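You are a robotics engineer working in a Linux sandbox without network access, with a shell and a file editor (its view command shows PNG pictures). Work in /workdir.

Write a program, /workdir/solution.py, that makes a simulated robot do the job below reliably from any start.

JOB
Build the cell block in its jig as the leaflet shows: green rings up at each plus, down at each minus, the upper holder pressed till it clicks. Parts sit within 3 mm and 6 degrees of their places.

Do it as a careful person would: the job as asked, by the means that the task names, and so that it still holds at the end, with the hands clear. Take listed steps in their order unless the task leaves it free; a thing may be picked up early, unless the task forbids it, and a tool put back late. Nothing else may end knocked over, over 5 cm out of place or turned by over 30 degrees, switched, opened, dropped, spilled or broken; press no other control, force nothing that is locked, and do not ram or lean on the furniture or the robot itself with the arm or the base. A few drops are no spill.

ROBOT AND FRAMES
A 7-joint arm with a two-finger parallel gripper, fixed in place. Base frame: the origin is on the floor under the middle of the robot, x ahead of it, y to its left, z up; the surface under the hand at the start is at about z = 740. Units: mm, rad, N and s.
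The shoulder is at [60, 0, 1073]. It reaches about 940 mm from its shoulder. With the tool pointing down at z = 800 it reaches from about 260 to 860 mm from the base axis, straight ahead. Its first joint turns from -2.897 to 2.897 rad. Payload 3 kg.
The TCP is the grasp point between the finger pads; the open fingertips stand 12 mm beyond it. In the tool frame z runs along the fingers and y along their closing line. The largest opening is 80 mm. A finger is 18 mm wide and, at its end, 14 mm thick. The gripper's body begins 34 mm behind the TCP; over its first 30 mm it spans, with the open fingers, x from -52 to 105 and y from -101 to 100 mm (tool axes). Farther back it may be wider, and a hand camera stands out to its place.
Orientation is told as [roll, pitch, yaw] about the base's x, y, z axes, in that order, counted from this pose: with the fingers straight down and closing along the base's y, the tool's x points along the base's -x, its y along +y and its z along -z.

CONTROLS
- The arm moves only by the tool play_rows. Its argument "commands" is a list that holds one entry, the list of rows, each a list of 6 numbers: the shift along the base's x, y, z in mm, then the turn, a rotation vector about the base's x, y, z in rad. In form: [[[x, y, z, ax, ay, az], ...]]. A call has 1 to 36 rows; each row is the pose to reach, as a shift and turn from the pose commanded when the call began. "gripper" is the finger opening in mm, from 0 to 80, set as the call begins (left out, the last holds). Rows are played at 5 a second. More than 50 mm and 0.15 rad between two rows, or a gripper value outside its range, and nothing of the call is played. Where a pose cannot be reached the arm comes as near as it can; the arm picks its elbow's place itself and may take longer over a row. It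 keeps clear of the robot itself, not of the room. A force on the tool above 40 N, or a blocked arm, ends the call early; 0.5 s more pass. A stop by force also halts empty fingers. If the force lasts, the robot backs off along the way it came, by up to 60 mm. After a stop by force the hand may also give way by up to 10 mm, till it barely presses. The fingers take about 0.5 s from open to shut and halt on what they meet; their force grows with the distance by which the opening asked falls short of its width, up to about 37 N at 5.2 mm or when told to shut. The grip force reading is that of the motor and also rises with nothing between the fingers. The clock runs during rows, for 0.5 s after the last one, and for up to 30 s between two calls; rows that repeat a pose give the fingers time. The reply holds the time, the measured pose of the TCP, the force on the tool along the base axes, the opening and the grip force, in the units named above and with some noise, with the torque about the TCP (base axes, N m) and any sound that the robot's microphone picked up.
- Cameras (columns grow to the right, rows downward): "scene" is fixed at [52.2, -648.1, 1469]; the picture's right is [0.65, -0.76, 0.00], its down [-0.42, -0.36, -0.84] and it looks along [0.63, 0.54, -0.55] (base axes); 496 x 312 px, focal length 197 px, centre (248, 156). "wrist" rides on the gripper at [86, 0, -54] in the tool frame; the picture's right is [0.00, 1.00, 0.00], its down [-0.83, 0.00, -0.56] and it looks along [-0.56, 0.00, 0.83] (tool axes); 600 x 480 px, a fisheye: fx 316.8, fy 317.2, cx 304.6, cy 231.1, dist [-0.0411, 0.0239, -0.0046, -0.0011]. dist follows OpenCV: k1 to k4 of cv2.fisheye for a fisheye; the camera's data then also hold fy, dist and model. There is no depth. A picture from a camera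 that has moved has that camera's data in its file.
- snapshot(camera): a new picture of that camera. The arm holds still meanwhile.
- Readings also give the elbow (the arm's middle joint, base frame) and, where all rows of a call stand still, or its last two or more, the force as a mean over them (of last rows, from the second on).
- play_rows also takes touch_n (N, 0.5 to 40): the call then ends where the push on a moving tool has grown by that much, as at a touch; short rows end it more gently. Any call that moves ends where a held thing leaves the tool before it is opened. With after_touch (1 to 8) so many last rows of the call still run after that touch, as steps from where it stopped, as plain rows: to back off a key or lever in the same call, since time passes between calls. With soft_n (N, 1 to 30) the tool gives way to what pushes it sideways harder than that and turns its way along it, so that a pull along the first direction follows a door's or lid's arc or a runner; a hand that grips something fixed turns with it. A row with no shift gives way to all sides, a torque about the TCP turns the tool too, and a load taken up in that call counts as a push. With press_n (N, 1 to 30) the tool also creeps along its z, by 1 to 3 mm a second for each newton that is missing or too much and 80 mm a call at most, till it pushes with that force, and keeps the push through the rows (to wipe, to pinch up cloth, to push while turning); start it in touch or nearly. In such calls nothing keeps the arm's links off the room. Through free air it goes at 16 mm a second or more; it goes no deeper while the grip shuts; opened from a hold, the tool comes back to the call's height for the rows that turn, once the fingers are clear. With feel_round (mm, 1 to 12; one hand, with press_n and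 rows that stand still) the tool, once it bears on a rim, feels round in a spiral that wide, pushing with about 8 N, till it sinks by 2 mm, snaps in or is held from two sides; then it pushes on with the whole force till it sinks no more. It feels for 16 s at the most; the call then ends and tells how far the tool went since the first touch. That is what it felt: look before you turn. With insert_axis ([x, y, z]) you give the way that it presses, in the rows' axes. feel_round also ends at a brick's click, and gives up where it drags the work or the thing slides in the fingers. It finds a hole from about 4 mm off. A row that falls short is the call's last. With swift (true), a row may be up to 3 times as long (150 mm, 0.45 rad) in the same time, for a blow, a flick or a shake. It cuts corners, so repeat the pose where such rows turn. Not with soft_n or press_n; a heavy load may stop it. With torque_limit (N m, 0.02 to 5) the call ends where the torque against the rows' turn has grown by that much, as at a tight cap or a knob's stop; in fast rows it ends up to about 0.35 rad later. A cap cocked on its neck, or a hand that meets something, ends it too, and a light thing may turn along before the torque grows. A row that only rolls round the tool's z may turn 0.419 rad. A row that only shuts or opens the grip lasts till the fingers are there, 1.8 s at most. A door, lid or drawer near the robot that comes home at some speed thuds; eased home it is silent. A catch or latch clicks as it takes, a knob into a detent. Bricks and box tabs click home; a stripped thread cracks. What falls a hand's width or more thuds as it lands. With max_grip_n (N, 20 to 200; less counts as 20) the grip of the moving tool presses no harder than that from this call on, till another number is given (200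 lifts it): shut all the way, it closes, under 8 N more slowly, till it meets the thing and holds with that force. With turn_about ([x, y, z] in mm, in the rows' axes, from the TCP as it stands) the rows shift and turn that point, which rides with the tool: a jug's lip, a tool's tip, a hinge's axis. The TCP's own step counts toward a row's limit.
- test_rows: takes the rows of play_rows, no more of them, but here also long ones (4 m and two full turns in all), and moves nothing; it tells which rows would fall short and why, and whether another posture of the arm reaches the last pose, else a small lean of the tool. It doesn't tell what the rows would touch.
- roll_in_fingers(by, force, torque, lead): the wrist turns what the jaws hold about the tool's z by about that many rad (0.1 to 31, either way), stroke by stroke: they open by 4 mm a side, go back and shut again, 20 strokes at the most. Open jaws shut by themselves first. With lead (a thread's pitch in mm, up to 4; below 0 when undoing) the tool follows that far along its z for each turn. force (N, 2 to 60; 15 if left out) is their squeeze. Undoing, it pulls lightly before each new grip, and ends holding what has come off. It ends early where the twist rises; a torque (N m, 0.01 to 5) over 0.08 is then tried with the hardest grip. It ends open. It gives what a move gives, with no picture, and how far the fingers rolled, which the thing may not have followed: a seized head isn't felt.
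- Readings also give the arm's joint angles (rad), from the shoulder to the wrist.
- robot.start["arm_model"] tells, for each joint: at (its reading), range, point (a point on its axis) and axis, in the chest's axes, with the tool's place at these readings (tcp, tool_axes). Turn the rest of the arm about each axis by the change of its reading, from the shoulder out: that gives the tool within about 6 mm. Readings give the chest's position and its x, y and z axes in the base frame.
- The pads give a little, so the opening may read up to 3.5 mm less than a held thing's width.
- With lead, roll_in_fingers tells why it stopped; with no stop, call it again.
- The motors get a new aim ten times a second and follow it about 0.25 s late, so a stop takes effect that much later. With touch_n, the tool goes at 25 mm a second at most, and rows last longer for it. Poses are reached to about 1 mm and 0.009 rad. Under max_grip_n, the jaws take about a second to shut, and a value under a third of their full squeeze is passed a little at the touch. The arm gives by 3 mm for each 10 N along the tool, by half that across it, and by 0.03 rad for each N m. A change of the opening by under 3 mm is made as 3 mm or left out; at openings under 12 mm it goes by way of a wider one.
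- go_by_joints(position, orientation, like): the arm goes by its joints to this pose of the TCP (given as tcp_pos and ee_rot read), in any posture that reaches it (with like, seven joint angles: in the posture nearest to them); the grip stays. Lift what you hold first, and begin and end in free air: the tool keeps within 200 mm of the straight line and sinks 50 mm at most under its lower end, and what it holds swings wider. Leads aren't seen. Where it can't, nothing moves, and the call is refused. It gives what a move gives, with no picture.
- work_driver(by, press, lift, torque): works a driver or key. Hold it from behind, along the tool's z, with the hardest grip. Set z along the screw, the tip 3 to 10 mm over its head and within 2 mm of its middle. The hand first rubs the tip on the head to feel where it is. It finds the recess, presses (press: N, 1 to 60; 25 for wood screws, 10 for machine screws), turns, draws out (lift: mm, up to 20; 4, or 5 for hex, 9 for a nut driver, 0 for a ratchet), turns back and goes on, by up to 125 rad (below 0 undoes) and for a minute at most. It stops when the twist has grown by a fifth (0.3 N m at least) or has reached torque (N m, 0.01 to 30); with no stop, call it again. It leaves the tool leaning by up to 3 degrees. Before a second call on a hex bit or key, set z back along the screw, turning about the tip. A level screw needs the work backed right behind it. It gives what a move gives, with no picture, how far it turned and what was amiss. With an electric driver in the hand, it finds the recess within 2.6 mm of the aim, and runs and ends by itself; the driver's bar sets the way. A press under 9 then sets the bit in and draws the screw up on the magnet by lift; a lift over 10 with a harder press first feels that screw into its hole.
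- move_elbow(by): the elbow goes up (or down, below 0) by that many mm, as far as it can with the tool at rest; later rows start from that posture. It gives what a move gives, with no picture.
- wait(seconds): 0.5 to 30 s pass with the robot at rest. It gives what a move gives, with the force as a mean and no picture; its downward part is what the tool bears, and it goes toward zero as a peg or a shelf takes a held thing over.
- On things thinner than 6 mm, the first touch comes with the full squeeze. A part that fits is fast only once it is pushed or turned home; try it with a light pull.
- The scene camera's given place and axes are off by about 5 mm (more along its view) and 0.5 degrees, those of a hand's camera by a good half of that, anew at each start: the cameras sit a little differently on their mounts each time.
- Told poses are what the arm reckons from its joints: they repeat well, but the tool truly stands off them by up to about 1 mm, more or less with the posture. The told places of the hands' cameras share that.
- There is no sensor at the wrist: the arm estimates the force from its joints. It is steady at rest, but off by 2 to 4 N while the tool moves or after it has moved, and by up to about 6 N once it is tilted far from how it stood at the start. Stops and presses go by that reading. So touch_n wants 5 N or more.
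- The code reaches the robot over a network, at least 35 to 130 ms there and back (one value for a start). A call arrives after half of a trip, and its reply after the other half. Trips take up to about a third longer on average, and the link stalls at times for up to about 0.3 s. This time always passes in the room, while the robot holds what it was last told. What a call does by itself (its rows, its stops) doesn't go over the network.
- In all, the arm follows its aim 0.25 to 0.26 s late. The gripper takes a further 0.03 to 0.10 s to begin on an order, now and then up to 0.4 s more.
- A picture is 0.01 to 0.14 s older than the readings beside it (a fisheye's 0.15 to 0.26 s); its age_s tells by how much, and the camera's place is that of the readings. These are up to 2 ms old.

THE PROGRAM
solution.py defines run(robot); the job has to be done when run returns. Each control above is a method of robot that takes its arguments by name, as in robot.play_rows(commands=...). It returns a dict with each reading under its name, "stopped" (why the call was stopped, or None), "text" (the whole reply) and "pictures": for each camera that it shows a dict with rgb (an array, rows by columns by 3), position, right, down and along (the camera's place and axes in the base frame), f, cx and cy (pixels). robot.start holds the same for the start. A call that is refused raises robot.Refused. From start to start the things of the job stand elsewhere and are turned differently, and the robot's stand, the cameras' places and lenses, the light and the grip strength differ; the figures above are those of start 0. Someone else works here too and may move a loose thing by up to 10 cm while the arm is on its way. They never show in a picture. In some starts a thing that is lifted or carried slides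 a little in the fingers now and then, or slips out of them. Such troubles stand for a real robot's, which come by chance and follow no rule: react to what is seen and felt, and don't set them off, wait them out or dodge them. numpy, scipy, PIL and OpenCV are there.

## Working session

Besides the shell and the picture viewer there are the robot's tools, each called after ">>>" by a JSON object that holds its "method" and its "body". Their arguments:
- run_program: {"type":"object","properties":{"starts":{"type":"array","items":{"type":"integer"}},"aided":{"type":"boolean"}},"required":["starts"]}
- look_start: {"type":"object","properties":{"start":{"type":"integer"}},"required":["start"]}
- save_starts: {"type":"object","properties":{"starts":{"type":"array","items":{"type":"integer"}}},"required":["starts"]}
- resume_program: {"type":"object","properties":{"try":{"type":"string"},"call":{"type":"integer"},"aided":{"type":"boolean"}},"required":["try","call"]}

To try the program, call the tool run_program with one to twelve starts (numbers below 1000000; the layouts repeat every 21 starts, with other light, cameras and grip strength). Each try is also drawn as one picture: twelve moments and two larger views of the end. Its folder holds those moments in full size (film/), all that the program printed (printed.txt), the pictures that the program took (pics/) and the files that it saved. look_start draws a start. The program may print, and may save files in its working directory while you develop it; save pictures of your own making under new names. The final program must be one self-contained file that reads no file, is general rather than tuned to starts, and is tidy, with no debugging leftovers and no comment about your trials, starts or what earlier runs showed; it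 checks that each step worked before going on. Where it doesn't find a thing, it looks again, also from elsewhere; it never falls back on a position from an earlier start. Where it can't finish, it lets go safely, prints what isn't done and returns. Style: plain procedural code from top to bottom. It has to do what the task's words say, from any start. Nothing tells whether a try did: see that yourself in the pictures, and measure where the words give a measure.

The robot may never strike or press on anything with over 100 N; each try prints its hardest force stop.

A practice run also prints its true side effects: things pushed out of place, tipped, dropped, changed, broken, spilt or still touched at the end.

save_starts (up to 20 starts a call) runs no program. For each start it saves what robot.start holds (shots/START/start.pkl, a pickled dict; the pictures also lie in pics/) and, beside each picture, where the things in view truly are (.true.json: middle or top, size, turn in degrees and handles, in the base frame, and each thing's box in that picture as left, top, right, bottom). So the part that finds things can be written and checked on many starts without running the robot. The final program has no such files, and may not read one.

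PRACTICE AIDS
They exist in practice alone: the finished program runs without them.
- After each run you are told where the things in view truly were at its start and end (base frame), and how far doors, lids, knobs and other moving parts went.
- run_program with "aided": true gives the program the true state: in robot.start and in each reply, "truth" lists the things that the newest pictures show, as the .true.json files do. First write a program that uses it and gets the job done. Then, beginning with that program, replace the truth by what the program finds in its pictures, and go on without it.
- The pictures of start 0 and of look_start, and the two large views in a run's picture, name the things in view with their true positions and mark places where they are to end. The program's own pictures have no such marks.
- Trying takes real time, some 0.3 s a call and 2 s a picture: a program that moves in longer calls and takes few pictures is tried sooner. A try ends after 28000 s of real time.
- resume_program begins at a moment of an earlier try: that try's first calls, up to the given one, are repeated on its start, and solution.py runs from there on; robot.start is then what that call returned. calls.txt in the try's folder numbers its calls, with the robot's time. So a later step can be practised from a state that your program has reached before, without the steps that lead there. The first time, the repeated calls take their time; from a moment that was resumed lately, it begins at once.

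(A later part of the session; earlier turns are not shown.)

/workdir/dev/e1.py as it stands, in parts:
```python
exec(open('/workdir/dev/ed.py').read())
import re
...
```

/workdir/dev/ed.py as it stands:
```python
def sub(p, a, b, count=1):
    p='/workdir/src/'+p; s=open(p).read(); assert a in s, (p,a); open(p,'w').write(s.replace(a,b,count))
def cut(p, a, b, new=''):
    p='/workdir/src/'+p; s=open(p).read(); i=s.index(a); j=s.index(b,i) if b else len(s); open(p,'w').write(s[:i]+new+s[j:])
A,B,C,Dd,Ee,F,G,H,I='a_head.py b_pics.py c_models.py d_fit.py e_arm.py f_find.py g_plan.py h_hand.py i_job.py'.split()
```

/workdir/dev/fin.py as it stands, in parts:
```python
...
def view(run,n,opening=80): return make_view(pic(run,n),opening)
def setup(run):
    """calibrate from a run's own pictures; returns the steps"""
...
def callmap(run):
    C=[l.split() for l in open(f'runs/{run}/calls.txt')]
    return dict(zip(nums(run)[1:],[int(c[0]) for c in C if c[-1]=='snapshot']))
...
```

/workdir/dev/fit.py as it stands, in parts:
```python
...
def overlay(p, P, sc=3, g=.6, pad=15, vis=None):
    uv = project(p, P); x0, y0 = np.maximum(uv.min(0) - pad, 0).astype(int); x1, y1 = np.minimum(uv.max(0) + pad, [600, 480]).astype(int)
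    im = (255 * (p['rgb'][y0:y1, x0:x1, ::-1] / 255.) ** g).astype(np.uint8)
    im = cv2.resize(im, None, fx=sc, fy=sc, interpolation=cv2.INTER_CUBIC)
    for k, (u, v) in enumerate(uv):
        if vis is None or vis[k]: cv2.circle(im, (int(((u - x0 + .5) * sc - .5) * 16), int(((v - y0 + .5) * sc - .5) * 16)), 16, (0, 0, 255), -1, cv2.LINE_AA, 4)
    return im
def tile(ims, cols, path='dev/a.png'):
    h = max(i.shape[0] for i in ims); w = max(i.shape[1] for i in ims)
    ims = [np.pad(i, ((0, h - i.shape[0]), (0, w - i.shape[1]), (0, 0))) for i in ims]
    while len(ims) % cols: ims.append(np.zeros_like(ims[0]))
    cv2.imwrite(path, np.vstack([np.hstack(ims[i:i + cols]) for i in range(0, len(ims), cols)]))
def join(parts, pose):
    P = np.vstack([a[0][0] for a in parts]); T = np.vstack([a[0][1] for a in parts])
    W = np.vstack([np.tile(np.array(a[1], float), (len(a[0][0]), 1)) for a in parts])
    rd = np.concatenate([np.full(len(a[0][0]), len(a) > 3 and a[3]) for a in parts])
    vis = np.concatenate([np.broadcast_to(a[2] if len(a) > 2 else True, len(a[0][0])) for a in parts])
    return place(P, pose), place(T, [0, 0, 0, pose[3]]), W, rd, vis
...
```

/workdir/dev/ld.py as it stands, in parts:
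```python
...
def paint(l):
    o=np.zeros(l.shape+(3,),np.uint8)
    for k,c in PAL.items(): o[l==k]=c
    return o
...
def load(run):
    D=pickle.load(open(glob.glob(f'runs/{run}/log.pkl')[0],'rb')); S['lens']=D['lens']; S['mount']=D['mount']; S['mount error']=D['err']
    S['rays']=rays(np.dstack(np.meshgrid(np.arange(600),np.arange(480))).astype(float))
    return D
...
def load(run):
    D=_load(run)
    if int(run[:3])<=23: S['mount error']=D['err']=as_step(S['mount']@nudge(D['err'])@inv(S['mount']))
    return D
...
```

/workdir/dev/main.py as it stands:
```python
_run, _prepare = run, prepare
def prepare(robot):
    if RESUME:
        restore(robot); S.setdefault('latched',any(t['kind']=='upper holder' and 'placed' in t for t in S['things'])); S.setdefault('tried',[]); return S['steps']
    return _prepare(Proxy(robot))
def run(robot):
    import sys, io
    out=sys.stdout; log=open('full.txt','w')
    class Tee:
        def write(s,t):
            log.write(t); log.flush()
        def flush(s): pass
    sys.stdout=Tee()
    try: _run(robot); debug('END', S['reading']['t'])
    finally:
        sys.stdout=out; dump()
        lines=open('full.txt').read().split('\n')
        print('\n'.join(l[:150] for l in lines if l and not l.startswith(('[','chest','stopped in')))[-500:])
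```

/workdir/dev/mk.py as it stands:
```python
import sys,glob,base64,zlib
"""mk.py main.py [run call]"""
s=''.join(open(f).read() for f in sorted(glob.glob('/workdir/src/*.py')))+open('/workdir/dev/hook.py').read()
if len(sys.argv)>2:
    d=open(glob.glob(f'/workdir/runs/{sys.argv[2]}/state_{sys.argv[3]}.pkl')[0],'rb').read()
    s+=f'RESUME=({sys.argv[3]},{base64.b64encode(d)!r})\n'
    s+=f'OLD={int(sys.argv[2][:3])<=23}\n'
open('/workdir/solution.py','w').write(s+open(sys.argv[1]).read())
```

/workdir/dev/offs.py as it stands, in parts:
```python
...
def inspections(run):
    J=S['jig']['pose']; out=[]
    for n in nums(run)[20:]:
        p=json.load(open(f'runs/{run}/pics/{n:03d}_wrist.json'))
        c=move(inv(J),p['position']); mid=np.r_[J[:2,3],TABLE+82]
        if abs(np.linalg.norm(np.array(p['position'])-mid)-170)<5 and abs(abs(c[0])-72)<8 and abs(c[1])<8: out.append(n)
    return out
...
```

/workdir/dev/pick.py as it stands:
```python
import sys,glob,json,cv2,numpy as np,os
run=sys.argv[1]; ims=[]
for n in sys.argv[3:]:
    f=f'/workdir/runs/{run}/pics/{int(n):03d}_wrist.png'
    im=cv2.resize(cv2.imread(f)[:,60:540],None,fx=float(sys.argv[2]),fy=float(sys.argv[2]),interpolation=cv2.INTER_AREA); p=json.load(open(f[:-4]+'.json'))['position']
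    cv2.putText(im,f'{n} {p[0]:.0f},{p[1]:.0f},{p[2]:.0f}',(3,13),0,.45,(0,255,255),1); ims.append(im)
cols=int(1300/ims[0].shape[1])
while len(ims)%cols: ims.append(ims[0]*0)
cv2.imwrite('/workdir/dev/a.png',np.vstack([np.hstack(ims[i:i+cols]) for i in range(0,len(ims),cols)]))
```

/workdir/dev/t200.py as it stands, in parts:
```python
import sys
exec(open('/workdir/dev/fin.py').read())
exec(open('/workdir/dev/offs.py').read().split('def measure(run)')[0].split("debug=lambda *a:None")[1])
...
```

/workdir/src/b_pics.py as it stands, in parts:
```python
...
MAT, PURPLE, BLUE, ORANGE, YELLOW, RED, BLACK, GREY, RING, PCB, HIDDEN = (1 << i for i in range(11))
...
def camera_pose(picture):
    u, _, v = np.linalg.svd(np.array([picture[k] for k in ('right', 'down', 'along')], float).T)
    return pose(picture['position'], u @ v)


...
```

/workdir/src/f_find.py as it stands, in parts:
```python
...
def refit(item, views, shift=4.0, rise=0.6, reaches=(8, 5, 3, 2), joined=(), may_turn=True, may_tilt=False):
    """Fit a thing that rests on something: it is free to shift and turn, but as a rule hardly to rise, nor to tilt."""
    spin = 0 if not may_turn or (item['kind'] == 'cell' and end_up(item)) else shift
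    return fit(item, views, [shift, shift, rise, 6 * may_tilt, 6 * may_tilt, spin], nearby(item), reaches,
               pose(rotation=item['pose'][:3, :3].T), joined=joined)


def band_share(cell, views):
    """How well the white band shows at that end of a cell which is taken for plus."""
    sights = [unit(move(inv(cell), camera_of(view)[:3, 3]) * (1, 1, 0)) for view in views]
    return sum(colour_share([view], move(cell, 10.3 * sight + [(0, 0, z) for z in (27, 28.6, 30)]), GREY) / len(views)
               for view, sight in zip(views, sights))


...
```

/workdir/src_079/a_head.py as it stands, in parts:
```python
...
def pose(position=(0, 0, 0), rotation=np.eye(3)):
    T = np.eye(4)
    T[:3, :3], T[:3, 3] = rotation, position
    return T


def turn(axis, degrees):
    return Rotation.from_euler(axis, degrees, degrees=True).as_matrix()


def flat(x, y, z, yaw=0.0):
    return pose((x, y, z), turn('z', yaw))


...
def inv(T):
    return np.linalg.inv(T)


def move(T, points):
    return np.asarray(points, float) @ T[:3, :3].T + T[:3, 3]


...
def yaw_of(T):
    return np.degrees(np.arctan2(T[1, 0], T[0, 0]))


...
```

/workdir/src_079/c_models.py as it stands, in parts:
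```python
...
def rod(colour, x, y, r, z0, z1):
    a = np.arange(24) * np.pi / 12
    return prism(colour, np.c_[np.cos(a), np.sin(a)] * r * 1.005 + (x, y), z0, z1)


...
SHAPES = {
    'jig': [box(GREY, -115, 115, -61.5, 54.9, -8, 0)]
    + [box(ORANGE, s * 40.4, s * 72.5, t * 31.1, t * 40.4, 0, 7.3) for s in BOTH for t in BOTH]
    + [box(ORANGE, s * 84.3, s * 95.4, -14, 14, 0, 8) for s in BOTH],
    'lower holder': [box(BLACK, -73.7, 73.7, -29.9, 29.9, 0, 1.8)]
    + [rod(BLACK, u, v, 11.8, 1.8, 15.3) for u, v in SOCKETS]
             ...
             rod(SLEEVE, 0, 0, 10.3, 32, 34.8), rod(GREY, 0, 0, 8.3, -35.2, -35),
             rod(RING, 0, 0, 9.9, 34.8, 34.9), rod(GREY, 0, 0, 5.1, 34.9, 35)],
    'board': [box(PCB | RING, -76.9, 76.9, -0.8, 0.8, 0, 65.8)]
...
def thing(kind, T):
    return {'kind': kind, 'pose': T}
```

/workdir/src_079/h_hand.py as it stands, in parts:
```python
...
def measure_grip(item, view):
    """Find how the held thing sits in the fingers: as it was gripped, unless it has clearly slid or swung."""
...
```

```bash
cd /workdir; cat > dev/seq.py <<'EOF'
"""seq.py RUN: the pictures of a run in short, with the camera's place"""
exec(open('/workdir/dev/fin.py').read())
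run=sys.argv[1]; cm=callmap(run); lo,hi=int(sys.argv[2]),int(sys.argv[3]); out=[]
for n,c in cm.items():
    p=json.load(open(f'runs/{run}/pics/{n:03d}_wrist.json'))['position']
    if lo<=c<=hi: out.append('S' if abs(p[2]-1073)<3 else f'{n}/{c}({p[0]:.0f},{p[1]:.0f},{p[2]:.0f})')
print(' '.join(out).replace('S S S S S S S S S','\nSURVEY\n'))
EOF
python dev/seq.py 079_start157 120 480; echo; echo =====; python dev/seq.py 079_start158 200 992
```

```text
146/121(746,-183,951) 148/123(683,-201,900) 156/130(550,50,951) 165/138(550,49,917) 167/140(584,426,951) 170/142(567,363,900) 177/149(550,0,953) 189/160(552,0,918) 191/162(635,-170,955) 194/164(579,-203,906) 
SURVEY
 224/192(565,15,973) 227/194(548,-57,973) 229/196(601,-110,973) 231/198(560,289,950) 233/200(528,232,899) 241/207(500,117,952) 252/218(501,116,917) 255/220(593,-167,957) 257/222(547,-214,908) 267/232(502,69,952) 279/243(501,67,916) 281/245(596,-112,957) 283/247(532,-130,907) 290/253(462,279,895) 298/260(614,-88,905) 300/262(608,-154,852) 306/268(368,538,864) 309/271(446,438,864) 
SURVEY
 339/299(398,518,972) 341/301(447,462,972) 343/303(521,477,973) 346/305(466,519,905) 348/307(448,455,853) 355/314(385,540,847) 358/317(472,452,847) 
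SURVEY
 386/343(398,526,972) 388/345(448,470,973) 390/347(521,486,973) 392/349(471,519,906) 394/351(472,453,853) 401/357(385,540,847) 404/360(473,452,847) 
SURVEY
 431/386(399,520,973) 433/388(448,465,973) 435/390(521,480,973) 438/392(471,549,905) 440/394(471,484,853) 448/402(414,539,847) 456/410(368,538,888) 458/412(450,538,888) 469/422(529,455,807) 476/429(472,519,950) 478/431(472,453,899) 484/437(501,19,951) 496/448(502,19,916) 498/450(657,398,958) 500/452(656,364,907) 506/458(610,48,952) 517/469(610,50,919) 520/471(698,327,958) 522/473(674,275,907)

=====
237/202(612,87,901) 239/204(682,359,957) 242/206(682,325,906) 248/212(613,49,951) 260/223(612,51,919) 262/225(643,406,958) 264/227(634,368,906) 274/236(612,-2,952) 286/247(611,2,921) 288/249(708,-186,970) 290/251(644,-203,918) 298/258(620,109,964) 307/267(620,109,965) 317/276(621,108,964) 323/282(620,108,964) 328/287(623,108,964) 338/296(622,109,963) 347/305(621,106,964) 357/314(621,108,964) 362/319(622,106,964) 369/325(623,107,963) 380/336(457,342,905) 
SURVEY
 409/363(662,-193,969) 411/365(599,-209,918) 417/371(620,109,964) 426/380(621,110,967) 436/389(619,108,967) 447/400(620,108,938) 449/402(647,-101,969) 452/404(585,-118,918) 458/410(620,60,963) 469/421(620,59,937) 471/423(473,404,962) 474/425(457,342,912) 484/435(619,11,963) 493/444(621,11,964) 503/453(620,11,964) 512/462(619,10,964) 523/473(621,10,937) 525/475(637,422,960) 527/477(736,400,960) 531/480(589,561,945) 533/482(562,571,875) 549/498(595,60,963) 560/508(595,60,888) 564/512(595,59,938) 566/514(594,74,975) 568/516(689,-11,905) 570/518(619,-19,864) 580/528(594,68,926) 594/541(596,69,939) 596/543(596,75,976) 598/545(687,-336,905) 600/547(632,-334,854) 610/557(596,110,922) 620/566(596,110,923) 625/571(596,110,923) 634/580(595,110,922) 643/589(597,110,923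) 654/600(597,111,942) 656/602(595,76,976) 658/604(525,223,1031) 661/606(539,148,1032) 663/608(609,122,1031) 665/610(596,75,976) 667/612(490,-291,906) 669/614(468,-352,854) 677/622(597,61,923) 688/633(596,61,945) 690/635(595,76,977) 692/637(528,180,1032) 694/639(535,104,1032) 696/641(602,73,1031) 699/643(596,76,977) 701/645(524,-136,906) 703/647(508,-199,854) 709/653(596,13,924) 714/658(596,17,933) 723/667(596,17,934) 728/672(595,16,934) 737/681(597,16,933) 747/690(596,17,934) 752/695(595,16,934) 761/704(595,17,934) 770/713(596,15,934) 779/722(597,16,934) 
SURVEY
 816/758(595,74,976) 818/760(474,404,903) 820/762(457,342,853) 830/772(596,12,923) 840/781(597,10,923) 849/790(596,10,923) 858/799(596,11,923) 867/808(598,10,922) 873/814(598,10,924) 878/819(598,8,923) 887/828(597,10,924) 897/837(599,7,923) 906/846(599,9,923) 
SURVEY
 943/882(596,74,976) 945/884(476,404,903) 947/886(459,342,853) 
SURVEY
 976/915(594,74,977) 
SURVEY
 1003/941(434,274,973) 1005/943(459,203,973) 1007/945(533,190,973) 1009/947(175,242,973) 1011/949(226,188,972) 1013/951(300,206,973) 1015/953(595,76,976) 1017/955(467,272,897) 1019/957(399,279,816) 1032/969(500,421,904) 1034/971(564,404,853) 1041/978(596,12,922) 1052/989(596,13,942)
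```

```bash
cd /workdir; python dev/pick.py 079_start157 0.66 290 298 300 306 339 346 348 355 392 394 401 448; cp dev/a.png dev/b.png; python dev/pick.py 079_start158 0.66 298 323 417 484 580 594 610 709 737 779 830 906
```

```text
(no output)
```

View /workdir/dev/b.png

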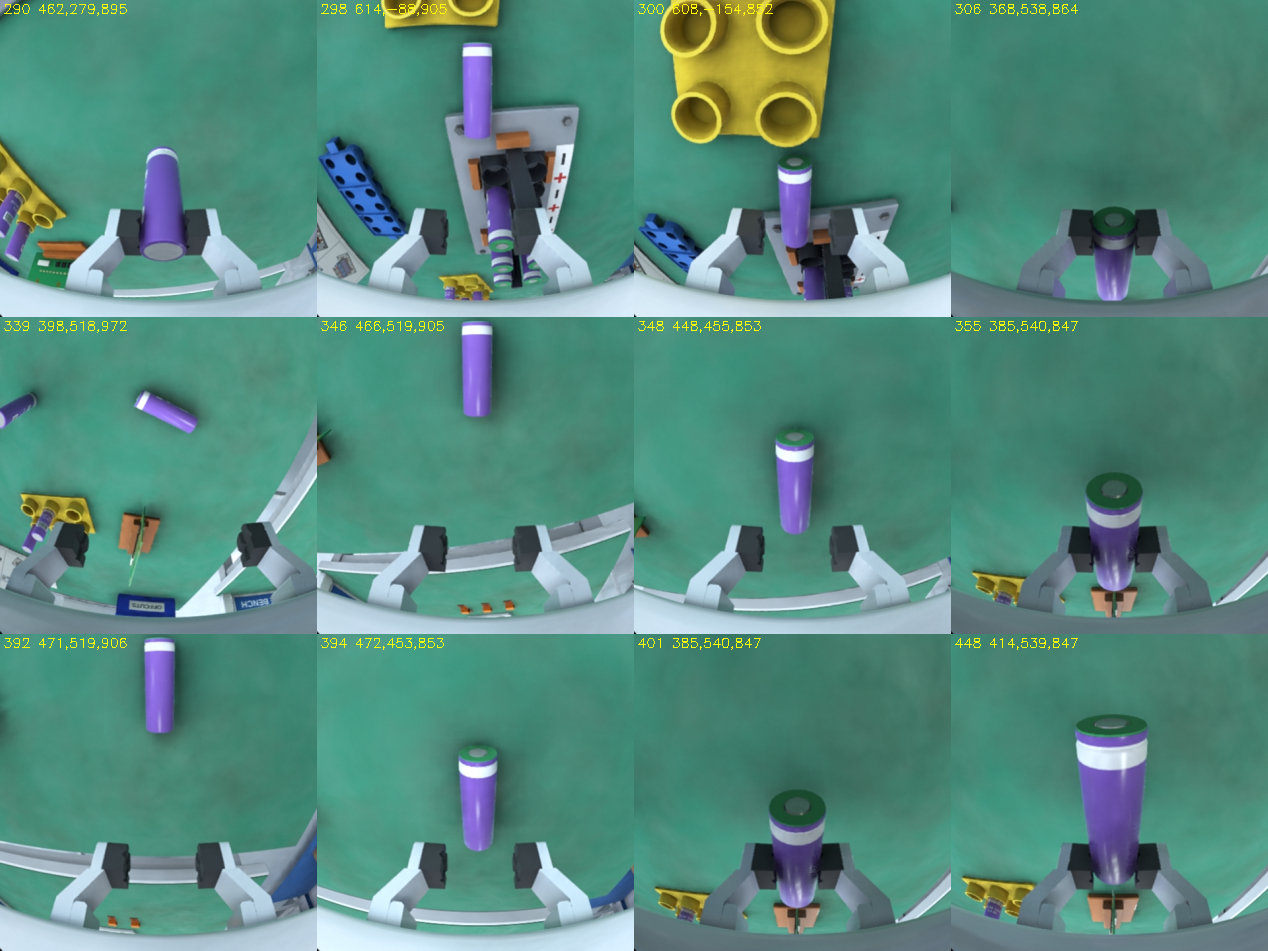

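View /workdir/dev/a.png

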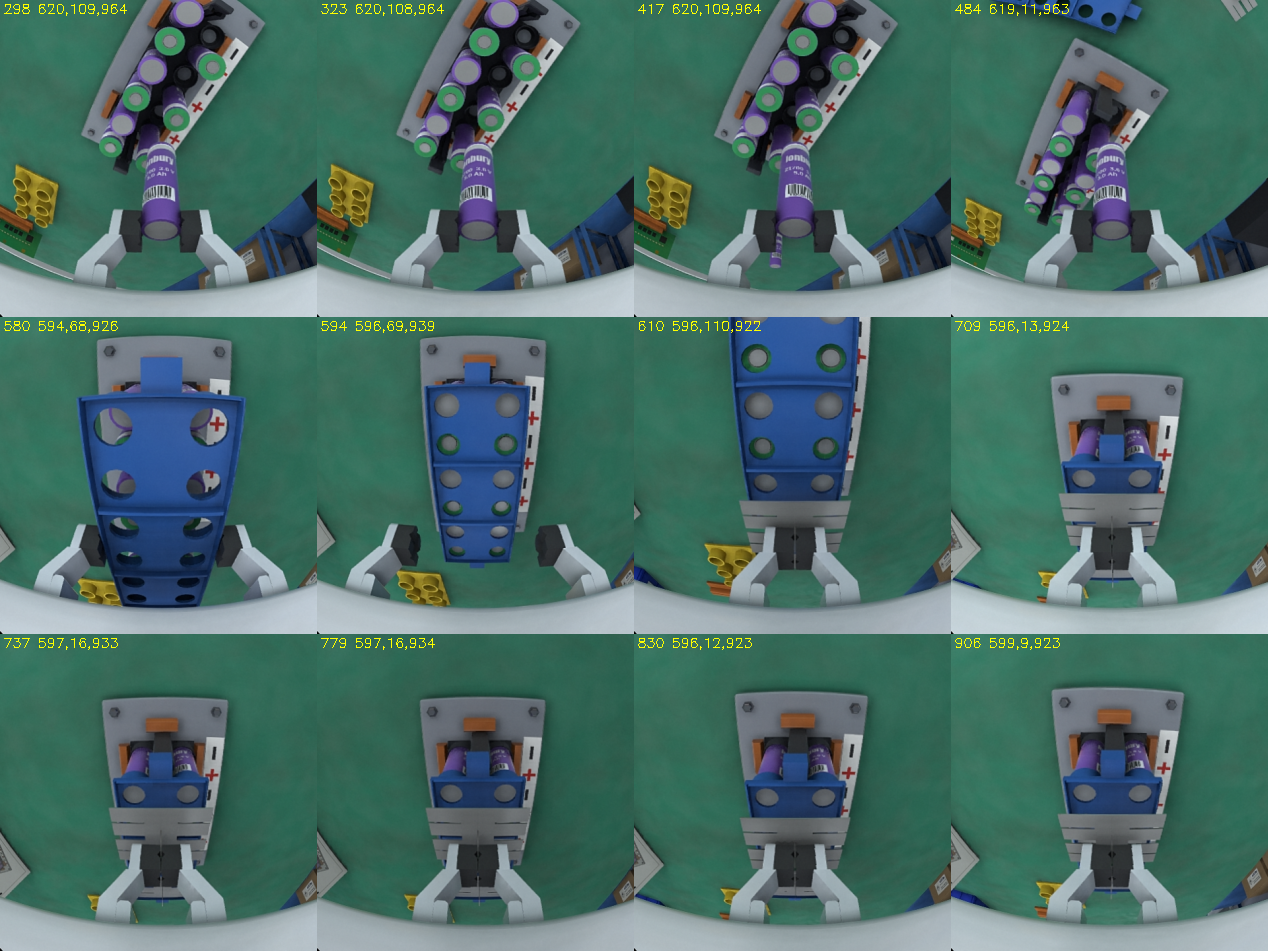

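```bash
cd /workdir; cat > /tmp/t.py <<'EOF'
exec(open('/workdir/dev/fin.py').read())
run='079_start157'
steps=setup(run)
tiles=[]
for variant in (0,1):
  if variant: SHAPES['cell'][4]['colour']=RING|PCB
  for a,b,c in ((298,300,306),(346,348,355),(392,394,401),(438,440,448)):
    V=[view(run,a,33),view(run,b,33)]; T=V[1]['tool']@pose((0,0,45))
    best=None
    for x in (0,30,-30):
        for s in (90,-90):
          for up in (0,8):
            p=move(T,(x,0,0)); U=flat(p[0],p[1],750.3+up,yaw_of(T))@pose(rotation=turn('y',s))
            U,sh=refit(thing('cell',U),V,4.0,4.0,(12,8,5,3,2),may_tilt=True); sh+=band_share(U,V)
            if best is None or sh>best[0]: best=(sh,U)
    item=thing('cell',best[1]); item['grip']=inv(T)@item['pose']; v=view(run,c,21)
    try: measure_grip(item,v)
    except Trouble as t: print(t)
    tiles.append(overlay(v,[item],sc=2,crop=(230,110,380,460)))
    if not variant: tiles.append(cv2.resize(paint(v['label'])[110:460,230:380],None,fx=2,fy=2,interpolation=0))
tile([cv2.resize(t,None,fx=.7,fy=.7) for t in tiles],6,'dev/b.png')
EOF
python /tmp/t.py; python dev/mk.py dev/main.py
```

```text
marks [1. 0. 1. 0. 1. 0.]
grip [ 0.82  1.11  0.   -0.29 -0.15  0.31] [0.22, 0.15, 0.09, 0.1, -0.12, -0.12, -0.12, 0.1, 0.1, 0.09, 0.09]
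the cell is not in the fingers as it should be
grip [ 1.1   0.99  0.   -0.38 -0.6  -0.22] [0.29, 0.23, 0.17, 0.17, -0.12, -0.12, -0.12, -0.12, 0.17, -0.12, -0.12]
the cell is not in the fingers as it should be
grip [ 0.44  1.09 -0.   -0.13 -0.46 -0.34] [0.32, 0.27, 0.21, 0.21, -0.12, -0.12, -0.12, -0.12, 0.22, 0.21, -0.12]
grip [ 0.33  1.14  0.   -0.73 -0.84 -0.94] [0.45, 0.44, 0.38, 0.38, 0.38, 0.38, 0.22, 0.38, 0.38, 0.14, -0.05]
grip [ 0.51  1.41 -0.   -0.31 -0.27  0.15] [0.4, 0.34, 0.28, 0.26, -0.12, -0.12, -0.12, 0.28, 0.26, 0.28, 0.26]
grip [ 0.86  1.06 -0.   -0.22 -0.79 -0.37] [0.52, 0.47, 0.41, 0.41, 0.39, -0.12, -0.12, 0.4, 0.4, 0.41, -0.12]
grip [ 0.36  1.08 -0.   -0.21 -0.55 -0.32] [0.55, 0.48, 0.42, 0.41, 0.15, -0.12, -0.12, 0.41, 0.42, 0.41, -0.12]
grip [ 0.34  1.16  0.   -0.53 -0.79 -0.95] [0.63, 0.61, 0.55, 0.55, 0.55, 0.54, -0.0, 0.55, 0.55, 0.06, -0.12]
```

View /workdir/dev/b.png

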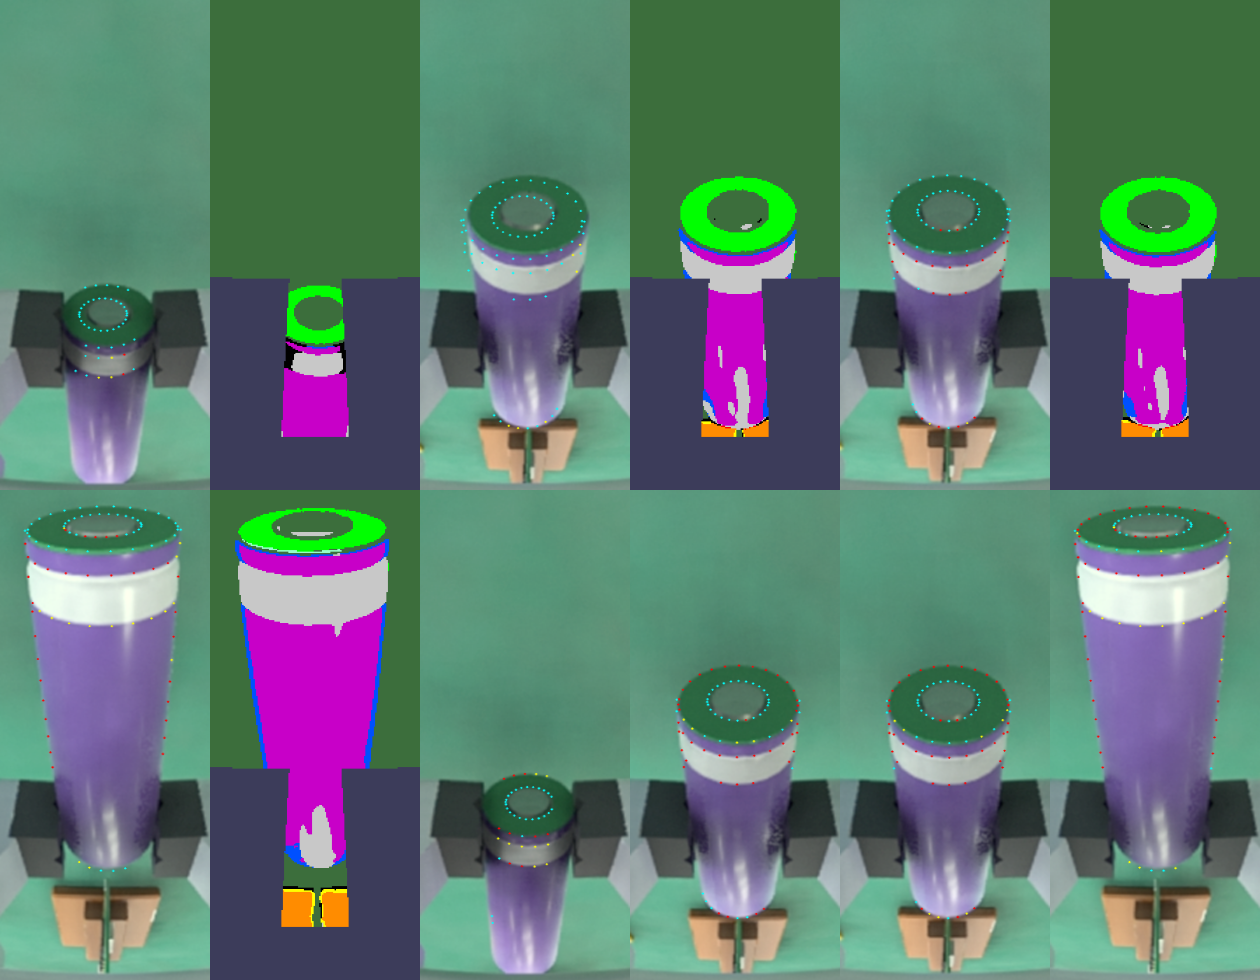

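>>> {"method": "run_program", "body": {"starts": [158,153]}}

```text
start 158: the program ran to its end; ended at 2211 s after 1212 calls; force stops 0; side effects: none; picture: runs/080_start158/film.png
truly, at the start (base frame, mm): black lower holder middle [718.0, 317.0, 776.0], turned -6.0 degrees; green sensing board middle [749.0, 577.0, 781.0], turned 1.0 degrees; banded cell middle [788.0, -154.0, 775.0], turned -114.0 degrees; banded cell middle [675.0, -139.0, 781.0], turned -19.0 degrees; banded cell middle [727.0, -178.0, 781.0], turned 122.0 degrees; banded cell middle [682.0, -185.0, 781.0], turned 75.0 degrees; banded cell middle [812.0, -93.0, 775.0], turned -117.0 degrees; banded cell middle [563.0, 317.0, 775.0], turned -112.0 degrees; banded cell middle [668.0, -94.0, 781.0], turned -113.0 degrees; banded cell middle [725.0, 402.0, 781.0], turned -166.0 degrees; banded cell middle [803.0, 449.0, 775.0], turned -149.0 degrees; banded cell middle [675.0, 492.0, 781.0], turned -41.0 degrees; banded cell middle [677.0, 446.0, 781.0], turned 53.0 degrees; banded cell middle [721.0, 494.0, 781.0], turned 6.0 degrees; tabbed nickel plate middle [531.0, -114.0, 750.0], turned 75.0 degrees; tabbed nickel plate middle [500.0, -270.0, 750.0], turned 69.0 degrees
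truly, at the end (base frame, mm): black lower holder middle [595.0, 150.0, 786.0], turned -90.0 degrees; banded cell middle [577.0, 88.0, 787.0], turned -12.0 degrees; banded cell middle [613.0, 88.0, 787.0], turned 74.0 degrees; tabbed nickel plate middle [595.0, 100.0, 835.0], turned 90.0 degrees; tabbed nickel plate middle [595.0, 149.0, 835.0], turned 90.0 degrees; tabbed nickel plate middle [595.0, 198.0, 835.0], turned -90.0 degrees; blue upper holder middle [595.0, 150.0, 821.0], turned -90.0 degrees; yellow cell caddy middle [698.0, -136.0, 752.0], turned -82.0 degrees; leaflet middle [985.0, 132.0, 873.0], turned -80.0 degrees; yellow cell caddy middle [700.0, 447.0, 752.0], turned -88.0 degrees
plus cell in the near row, column 5: the cell slipped out of the fingers
plus cell in the near row, column 5: the cell is not where it was
board: the board slipped out of the fingers
nickel plate 1: the plate would not go in
nickel plate 1: the plate slipped out of the fingers
nickel plate 1: the plate would not go in
nickel plate 1: the plate would not go in
nickel plate 1: the plate slipped out of the fingers
nickel plate 2: the plate would not go in
The cell block is built.

start 153: the program ran to its end; ended at 1621 s after 702 calls; force stops 0; side effects: wj cell on the floor; picture: runs/080_start153/film.png
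truly, at the start (base frame, mm): black lower holder middle [833.0, 221.0, 776.0], turned 7.0 degrees; green sensing board middle [620.0, 547.0, 781.0], turned -18.0 degrees; banded cell middle [828.0, -166.0, 775.0], turned 46.0 degrees; banded cell middle [700.0, -233.0, 781.0], turned -61.0 degrees; banded cell middle [712.0, -297.0, 781.0], turned 80.0 degrees; banded cell middle [674.0, -271.0, 781.0], turned 33.0 degrees; banded cell middle [820.0, -114.0, 775.0], turned -169.0 degrees; banded cell middle [551.0, 290.0, 775.0], turned 8.0 degrees; banded cell middle [725.0, -195.0, 781.0], turned -155.0 degrees; banded cell middle [763.0, 346.0, 781.0], turned -166.0 degrees; banded cell middle [761.0, 392.0, 781.0], turned 100.0 degrees; banded cell middle [584.0, 457.0, 775.0], turned -31.0 degrees; banded cell middle [715.0, 390.0, 781.0], turned 53.0 degrees; banded cell middle [759.0, 438.0, 781.0], turned 6.0 degrees; tabbed nickel plate middle [903.0, -196.0, 750.0], turned -33.0 degrees; tabbed nickel plate middle [822.0, -383.0, 750.0], turned -62.0 degrees
truly, at the end (base frame, mm): black lower holder middle [645.0, 100.0, 786.0], turned -90.0 degrees; green sensing board middle [620.0, 547.0, 781.0], turned -18.0 degrees; banded cell middle [662.0, 112.0, 787.0], turned 47.0 degrees; banded cell middle [627.0, 112.0, 787.0], turned -66.0 degrees; banded cell middle [627.0, 137.0, 787.0], turned -163.0 degrees; banded cell middle [627.0, 87.0, 787.0], turned 150.0 degrees; banded cell middle [662.0, 63.0, 787.0], turned -140.0 degrees; banded cell middle [627.0, 63.0, 787.0], turned -23.0 degrees; banded cell middle [662.0, 87.0, 787.0], turned -140.0 degrees; banded cell middle [662.0, 161.0, 787.0], turned 11.0 degrees; banded cell middle [627.0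, 161.0, 787.0], turned -76.0 degrees; banded cell middle [662.0, 38.0, 787.0], turned 81.0 degrees; banded cell middle [662.0, 136.0, 787.0], turned 36.0 degrees; tabbed nickel plate middle [903.0, -196.0, 750.0], turned -33.0 degrees; tabbed nickel plate middle [822.0, -383.0, 750.0], turned -62.0 degrees; tabbed nickel plate middle [673.0, -428.0, 750.0], turned -105.0 degrees
ell was found
minus cell in the near row, column 6: no cell was found
minus cell in the near row, column 6: no cell was found
minus cell in the near row, column 6: no cell was found
minus cell in the near row, column 6: no cell was found
minus cell in the near row, column 6: no cell was found
minus cell in the near row, column 6: no cell was found
Stopped: gave up on the minus cell in the near row, column 6. Not done: minus cell in the near row, column 6; board; upper holder; nickel plate 1; nic
```

```bash
cd /workdir; python - <<'EOF'
exec(open('/workdir/dev/ed.py').read())
sub(C,"rod(RING, 0, 0, 9.9, 34.8, 34.9)","rod(RING | PCB, 0, 0, 9.9, 34.8, 34.9)")
EOF
grep -n "STEP nickel plate 1" runs/080_start158/full.txt | head -2; awk '/STEP upper holder/{f=1} f' runs/080_start158/full.txt | grep -v "CHECK\|locate" | cut -c1-135 | head -90
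```

```text
246:[541 p130] STEP nickel plate 1
296:[662 p152] STEP nickel plate 1
[510 p124] STEP upper holder
[512 p125] base [0.14 0.23 0.85 0.   0.   0.06] 0.79
[512 p125] PART upper holder [692.43 -10.18 738.68] [ 6.38 -0.78  6.96] [-0.    0.   14.97]
[519 p127] pick upper holder [ 0.11 -0.15 -0.66  0.01 -0.01 -0.06] width 59.6 40.2
[522 p128] grip [-0.2   0.03  0.74  0.    0.31  0.03] [0.88, 0.88, 0.82, 0.82, 0.82, 0.82, 0.82, 0.82, 0.82, 0.82, 0.82]
[522 p128] base [ 0.11 -0.65  0.51  0.    0.   -0.  ] 0.83
[525 p128] settled [-0.08  0.08 -0.28 -0.08  0.08 -0.23] [1.3, 1.1, 1.0]
[526 p128] down [-1.51 -1.01 -5.28  0.26  0.19 -0.23] [-0.4, 2.0, 12.4]
[530 p129] resting [ 0.81 -0.43  5.78] 0.77
[533 p129] press 3 [ 0.9  -0.55  6.37] [-1.7, 0.8, 6.4]
[534 p129] press 1 [ 0.8  -0.55  6.27] [-0.4, 0.8, 10.0]
[535 p129] press -1 [ 0.6  -0.55  5.97] [0.1, -0.9, 13.2]
[536 p129] press -3 [ 0.1  -0.45  5.47] [2.3, -1.2, 16.1]
[537 p129] press -5 [ 0.   -0.45  5.17] [1.9, -1.6, 18.4]
[538 p129] >> None {'heard': 'snap'} [593.9, 146.9, 836.9]
[538 p129] press -7 [-0.6  -0.55  0.77] [3.0, -1.0, 16.3]
[541 p130] placed [-0.08  0.73  0.73] [0.   0.   0.23] 0.88
[541 p130] STEP nickel plate 1
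[543 p131] base [ 0.51 -0.09  0.81  0.    0.    0.03] 0.86
[543 p131] PART plate [ 716.13 -341.06  741.33] [-4.15  0.    0.  ] [-0.  0. 15.]
[551 p133] pick plate [ 0.55  0.02 -0.06  0.11  0.    0.07] width 0.8 39.6
[554 p134] grip [ 0.34  0.02  0.    0.08 -0.18 -0.1 ] [1.0, 0.94, 0.88, 0.88, 0.88, -0.12, -0.12, 0.88, 0.88, 0.88, 0.88]
[554 p134] base [ 0.   -0.07  0.91  0.    0.   -0.03] 0.98
[560 p134] settled [ 0.35 -0.71 -0.29 -0.32 -0.01 -0.07] [0.2, 0.3, 0.6]
[561 p134] down [ 0.46 -0.61 -3.49 -0.2   0.1  -0.01] [0.4, 1.3, 1.3]
[563 p135] grip [ 0.01 -0.    0.   -0.03 -0.11 -0.05] [1.0, 0.94, 0.88, 0.88, 0.88, -0.12, -0.12, 0.88, 0.88, 0.88, 0.88]
[563 p135] base [ 0.   -0.12  0.79  0.    0.   -0.03] 0.98
[569 p135] settled [ 0.36 -0.46 -0.01 -0.18 -0.01  0.31] [1.0, -0.3, 0.0]
[570 p135] down [ 0.48 -0.55 -3.51 -0.18 -0.01  0.31] [0.3, 1.5, 0.8]
[572 p136] grip [-0.02  0.02 -0.    0.11 -0.04  0.13] [1.0, 0.94, 0.88, 0.88, 0.88, -0.12, -0.12, 0.88, 0.88, 0.88, 0.88]
[572 p136] base [-0.    0.06  0.58  0.    0.    0.04] 0.98
[578 p136] settled [-0.46 -0.23 -0.33 -0.01 -0.05 -0.03] [0.5, 0.6, 0.4]
[579 p136] down [ 0.46 -0.63 -3.42  0.05  0.18 -0.03] [1.0, -0.6, 0.5]
[581 p137] grip [-0.   -0.   -0.    0.07 -0.03  0.07] [1.0, 0.94, 0.88, 0.88, -0.12, -0.12, -0.12, 0.83, 0.88, 0.88, 0.88]
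[581 p137] base [ 0.    0.05  0.9   0.    0.   -0.02] 1.0
[587 p137] settled [-0.37  0.4   0.3   0.12  0.04  0.02] [0.3, -0.7, 1.2]
[588 p137] down [-0.45 -0.28 -3.41 -0.17 -0.13  0.01] [0.3, -0.3, 1.6]
[590 p138] grip [-0.02  0.02  0.    0.04 -0.05 -0.03] [1.0, 0.94, 0.88, 0.88, 0.88, -0.12, -0.12, 0.88, 0.88, 0.88, 0.88]
[590 p138] base [ 0.   -0.12  0.73  0.    0.   -0.05] 1.0
[596 p138] settled [ 0.02  0.41 -0.58  0.15 -0.01 -0.06] [-0.5, -0.3, 1.0]
[597 p138] down [ 0.14  0.22 -3.28  0.15  0.1  -0.06] [-1.2, -0.3, 1.8]
[599 p139] grip [-0.02 -0.03 -0.   -0.01 -0.03  0.06] [1.0, 0.94, 0.88, 0.88, 0.88, -0.12, -0.12, 0.88, 0.88, 0.88, 0.88]
[599 p139] base [0.   0.12 1.2  0.   0.   0.03] 1.0
[605 p139] settled [ 0.3  -0.29  0.5  -0.14 -0.04 -0.09] [0.8, 1.7, 0.7]
[606 p139] down [ 0.12 -0.68 -3.11 -0.14 -0.04 -0.09] [0.5, 1.2, 1.2]
[608 p140] grip [-0.    0.01 -0.    0.04 -0.02  0.03] [1.0, 0.94, 0.88, 0.88, 0.88, -0.12, -0.12, 0.88, 0.88, 0.88, 0.88]
[608 p140] base [-0.    0.01  0.98  0.    0.    0.01] 1.0
[610 p140] settled [-0.1  -0.18 -0.13 -0.1  -0.06 -0.05] [-0.5, 0.2, 0.7]
[611 p140] down [ 0.02 -0.56 -3.03  0.01  0.11  0.07] [-0.6, 0.7, 1.0]
[613 p141] grip [-0.02 -0.02 -0.   -0.06 -0.02  0.05] [1.0, 0.94, 0.88, 0.88, 0.88, -0.12, -0.12, 0.88, 0.88, 0.88, 0.88]
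[613 p141] base [ 0.   -0.06  1.05  0.    0.   -0.03] 1.0
[619 p141] settled [-0.52 -0.2  -0.16 -0.04  0.03 -0.43] [-0.3, 0.7, -0.1]
[620 p141] down [-0.6  -0.59 -2.96 -0.04  0.03 -0.43] [0.1, 1.0, 1.0]
[622 p142] grip [ 0.01  0.02 -0.    0.02 -0.01 -0.07] [1.0, 0.94, 0.88, 0.88, 0.88, -0.12, -0.12, 0.88, 0.88, 0.88, 0.88]
[622 p142] base [-0.    0.18  0.78  0.    0.    0.01] 1.0
[625 p142] settled [ 0.09 -0.    0.07 -0.03  0.02  0.02] [0.3, 1.0, 0.6]
[626 p142] down [ 0.02 -0.29 -3.23 -0.03  0.02  0.02] [1.1, 1.1, 1.5]
[628 p143] grip [-0.02 -0.    0.    0.02 -0.   -0.01] [1.0, 0.94, 0.88, 0.88, 0.88, -0.12, -0.12, 0.88, 0.88, 0.88, 0.88]
[628 p143] base [ 0.    0.1   0.92  0.    0.   -0.03] 0.98
[634 p143] settled [-0.32 -0.03 -0.18 -0.01  0.02 -0.02] [0.2, 1.2, -0.3]
[635 p143] down [ 0.    0.08 -3.08 -0.01  0.02 -0.02] [0.2, 0.9, 0.5]
nickel plate 1: the plate would not go in
[641 p143] landed [-0.64 -0.25 -0.64  0.28 -0.1  -0.09] [0.6, 0.5, 7.1]
[662 p152] STEP nickel plate 1
[664 p153] base [-0.28  0.36  0.85  0.    0.    0.02] 0.86
[664 p153] PART plate [509.28 454.44 739.35] [75.09  0.    0.  ] [-0.  0. 15.]
[671 p155] pick plate [ 0.14 -0.11  0.02  0.11  0.29 -0.09] width 0.8 40.4
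[673 p155] >> stopped in row 4: the held thing left the tool; the commande {} [508.9, 455.2, 868.2]
nickel plate 1: the plate slipped out of the fingers
[694 p164] STEP nickel plate 1
[696 p165] base [ 0.11 -0.18  0.99  0.    0.   -0.01] 0.86
[696 p165] PART plate [510.12 455.3  739.69] [75.18  0.    0.  ] [-0.  0. 15.]
[703 p167] pick plate [-0.1   0.07 -0.92 -0.11 -0.11 -0.01] width 0.8 40.4
[706 p168] grip [-1.47 -0.05  0.    0.    0.01 -0.07] [1.0, 0.94, 0.88, -0.12, -0.12, -0.12, -0.12, 0.88, 0.88, 0.88, 0.88]
[706 p168] base [ 0.   -0.3   0.78  0.    0.    0.03] 0.87
[710 p168] settled [-0.03 -0.04 -0.07 -0.11  0.13 -0.01] [0.9, 1.9, 0.9]
[711 p168] down [-0.04 -0.54 -3.37 -0.11  0.13 -0.01] [1.0, 1.9, 2.0]
[713 p169] grip [-0.03  0.04 -0.    0.1  -0.07  0.02] [1.0, 0.94, 0.88, 0.88, 0.88, -0.12, -0.12, 0.88, 0.88, 0.88, 0.88]
[713 p169] base [-0.    0.02  0.39  0.    0.    0.02] 1.0
[719 p169] settled [-0.26 -0.41 -0.76 -0.01  0.05  0.04] [0.7, 1.3, 0.7]
[720 p169] down [-0.06 -0.6  -3.86 -0.01  0.05  0.04] [0.3, 0.8, 1.8]
[722 p170] grip [-0.08  0.04  0.    0.1  -0.07 -0.05] [1.0, 0.94, 0.88, 0.88, 0.88, -0.12, -0.12, 0.88, 0.88, 0.88, 0.88]
[722 p170] base [-0.    0.06  0.47  0.    0.   -0.02] 1.0
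[728 p170] settled [-0.33 -0.12  0.21  0.09 -0.02 -0.03] [-0.3, 0.3, -0.6]
[729 p170] down [-0.33 -0.31 -3.79  0.09 -0.02 -0.03] [0.7, 0.0, 0.5]
[731 p171] grip [-0.02 -0.04  0.   -0.03 -0.05  0.13] [1.0, 0.94, 0.88, 0.88, -0.12, -0.12, -0.12, 0.88, 0.88, 0.88, 0.88]
[731 p171] base [ 0.   -0.04  0.8   0.    0.   -0.02] 0.88
[737 p171] settled [ 0.04  0.13 -0.25 -0.11  0.16 -0.26] [-0.3, 0.9, 0.2]
[738 p171] down [-0.16 -0.16 -3.25 -0.11  0.22 -0.26] [0.0, 1.5, 1.0]
[740 p172] grip [-0.    0.05 -0.    0.17 -0.01  0.09] [1.0, 0.94, 0.88, 0.88, 0.88, -0.12, -0.12, 0.88, 0.88, 0.88, 0.88]
```

```bash
cd /workdir; grep -n -B12 -A8 "slipped" runs/080_start153/full.txt | cut -c1-150 | head -70
```

```text
65-[132 p34] base [-0.24  0.13  0.78  0.    0.   -0.03] 0.89
66-[138 p34] settled [ 0.27  0.41 -0.17  0.13  0.05  0.08] [2.0, 0.4, 0.1]
67-[139 p34] down [ 0.23 -0.54 -0.37  0.13  0.05  0.08] [0.7, 0.7, 4.0]
68-[143 p35] placed [-0.97 -0.18  2.1 ] [0. 0. 0.] 0.86
69-[143 p35] CHECKPOINT 
70-[143 p35] STEP plus cell in the near row, column 3
71-[143 p35] PART cell [ 698.34 -233.23  781.46] [15.  0.  0.] [ 0. -0. 27.]
72-[145 p36] locate cell [0.78 0.52 1.6 ] 0.74
73-[147 p37] locate cell [-0.8  -0.22 -0.32] 0.77
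74-[147 p37] locate cell [ 0.92  0.24 -1.03] 0.76
75-[154 p37] pick cell [ 0.44 -0.3   0.   -0.4  -0.11 -0.01] width 20.7 29.2
76-[155 p37] >> stopped in row 5: the held thing left the tool; the commande {} [698.9, -232.9, 833.4]
77:plus cell in the near row, column 3: the cell slipped out of the fingers
78-[176 p46] CHECKPOINT stock
79-[176 p46] STEP plus cell in the near row, column 3
80-[178 p46] straight [0.867, -0.195, 0.033, 2.431, 0.009, 0.908, -0.005] [0.23 0.34 0.  ]
81-[178 p46] PART cell [ 697.96 -232.2   781.23] [30.  0.  0.] [ 0.  0. 27.]
82-[180 p47] locate cell [0.75 0.34 1.55] 0.76
83-[182 p48] locate cell [-0.7  -0.4  -0.22] 0.75
84-[182 p48] locate cell [ 0.81  0.44 -1.01] 0.76
85-[188 p48] pick cell [-0.05  0.12  0.25 -0.    0.11  0.03] width 21.1 29.2
--
163-[322 p72] base [ 0.09  0.03  0.92  0.    0.   -0.  ] 0.83
164-[328 p72] settled [-0.63 -0.24 -0.1   0.01  0.07 -0.32] [1.1, 0.2, 0.6]
165-[329 p72] down [-0.58  0.03  1.1   0.13  0.19 -0.32] [2.1, 0.0, 0.7]
166-[333 p73] placed [0.03 0.33 1.21] [ 0. -0. -0.] 0.77
167-[333 p73] CHECKPOINT 
168-[333 p73] STEP minus cell in the near row, column 4
169-[333 p73] PART cell [ 724.24 -194.84  781.83] [15.  0. -0.] [ -0.    0.  -38.5]
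170-[335 p74] locate cell [0.59 0.45 0.54] 0.8
171-[337 p75] locate cell [ 0.08 -0.25 -0.43] 0.78
172-[337 p75] locate cell [ 0.05  0.11 -0.09] 0.76
173-[342 p75] pick cell [ 0.03  0.14  0.06 -0.17 -0.11 -0.01] width 19.9 28.8
174-[344 p75] >> stopped in row 15: the held thing left the tool; the command {'heard': 'thud'} [658.4, -19.0, 923.4]
175:minus cell in the near row, column 4: the cell slipped out of the fingers
176-[346 p75] >> None {'heard': 'thud'} [658.5, -18.9, 923.5]
177-[347 p75] >> None {'heard': 'thud'} [619.1, -18.2, 980.1]
178-[371 p87] placed [-2.32  4.47 -7.53] [ 0. -0.  0.] 0.05
179-[371 p87] stray [625.96  87.46 795.1 ] cell [621.03 115.55 821.46 yaw 75.22 tilt -42.02 8.82] [0.15, 0.14, 0.07, 0.06, 0.09, 0.05]
180-[371 p87] stray [644.98  99.71 833.4 ] cell [631.28 75.11 852.99 yaw -23.11 tilt -10.89 -33.49] [0.12, 0.08, 0.06, 0.1, 0.14, 0.1]
181-[371 p87] stray [644.96 159.71 833.4 ] cell [629.96 134.53 825.32 yaw -90.59 tilt 57.24 0.62] [0.19, 0.19, 0.2, 0.24, 0.13, 0.19]
182-[371 p87] stray [644.99  39.71 833.4 ] cell [633.01 81.74 846.21 yaw -20.00 tilt 9.75 32.38] [0.15, 0.09, 0.05, 0.08, 0.17, 0.08]
183-[371 p87] CHECKPOINT stock
```

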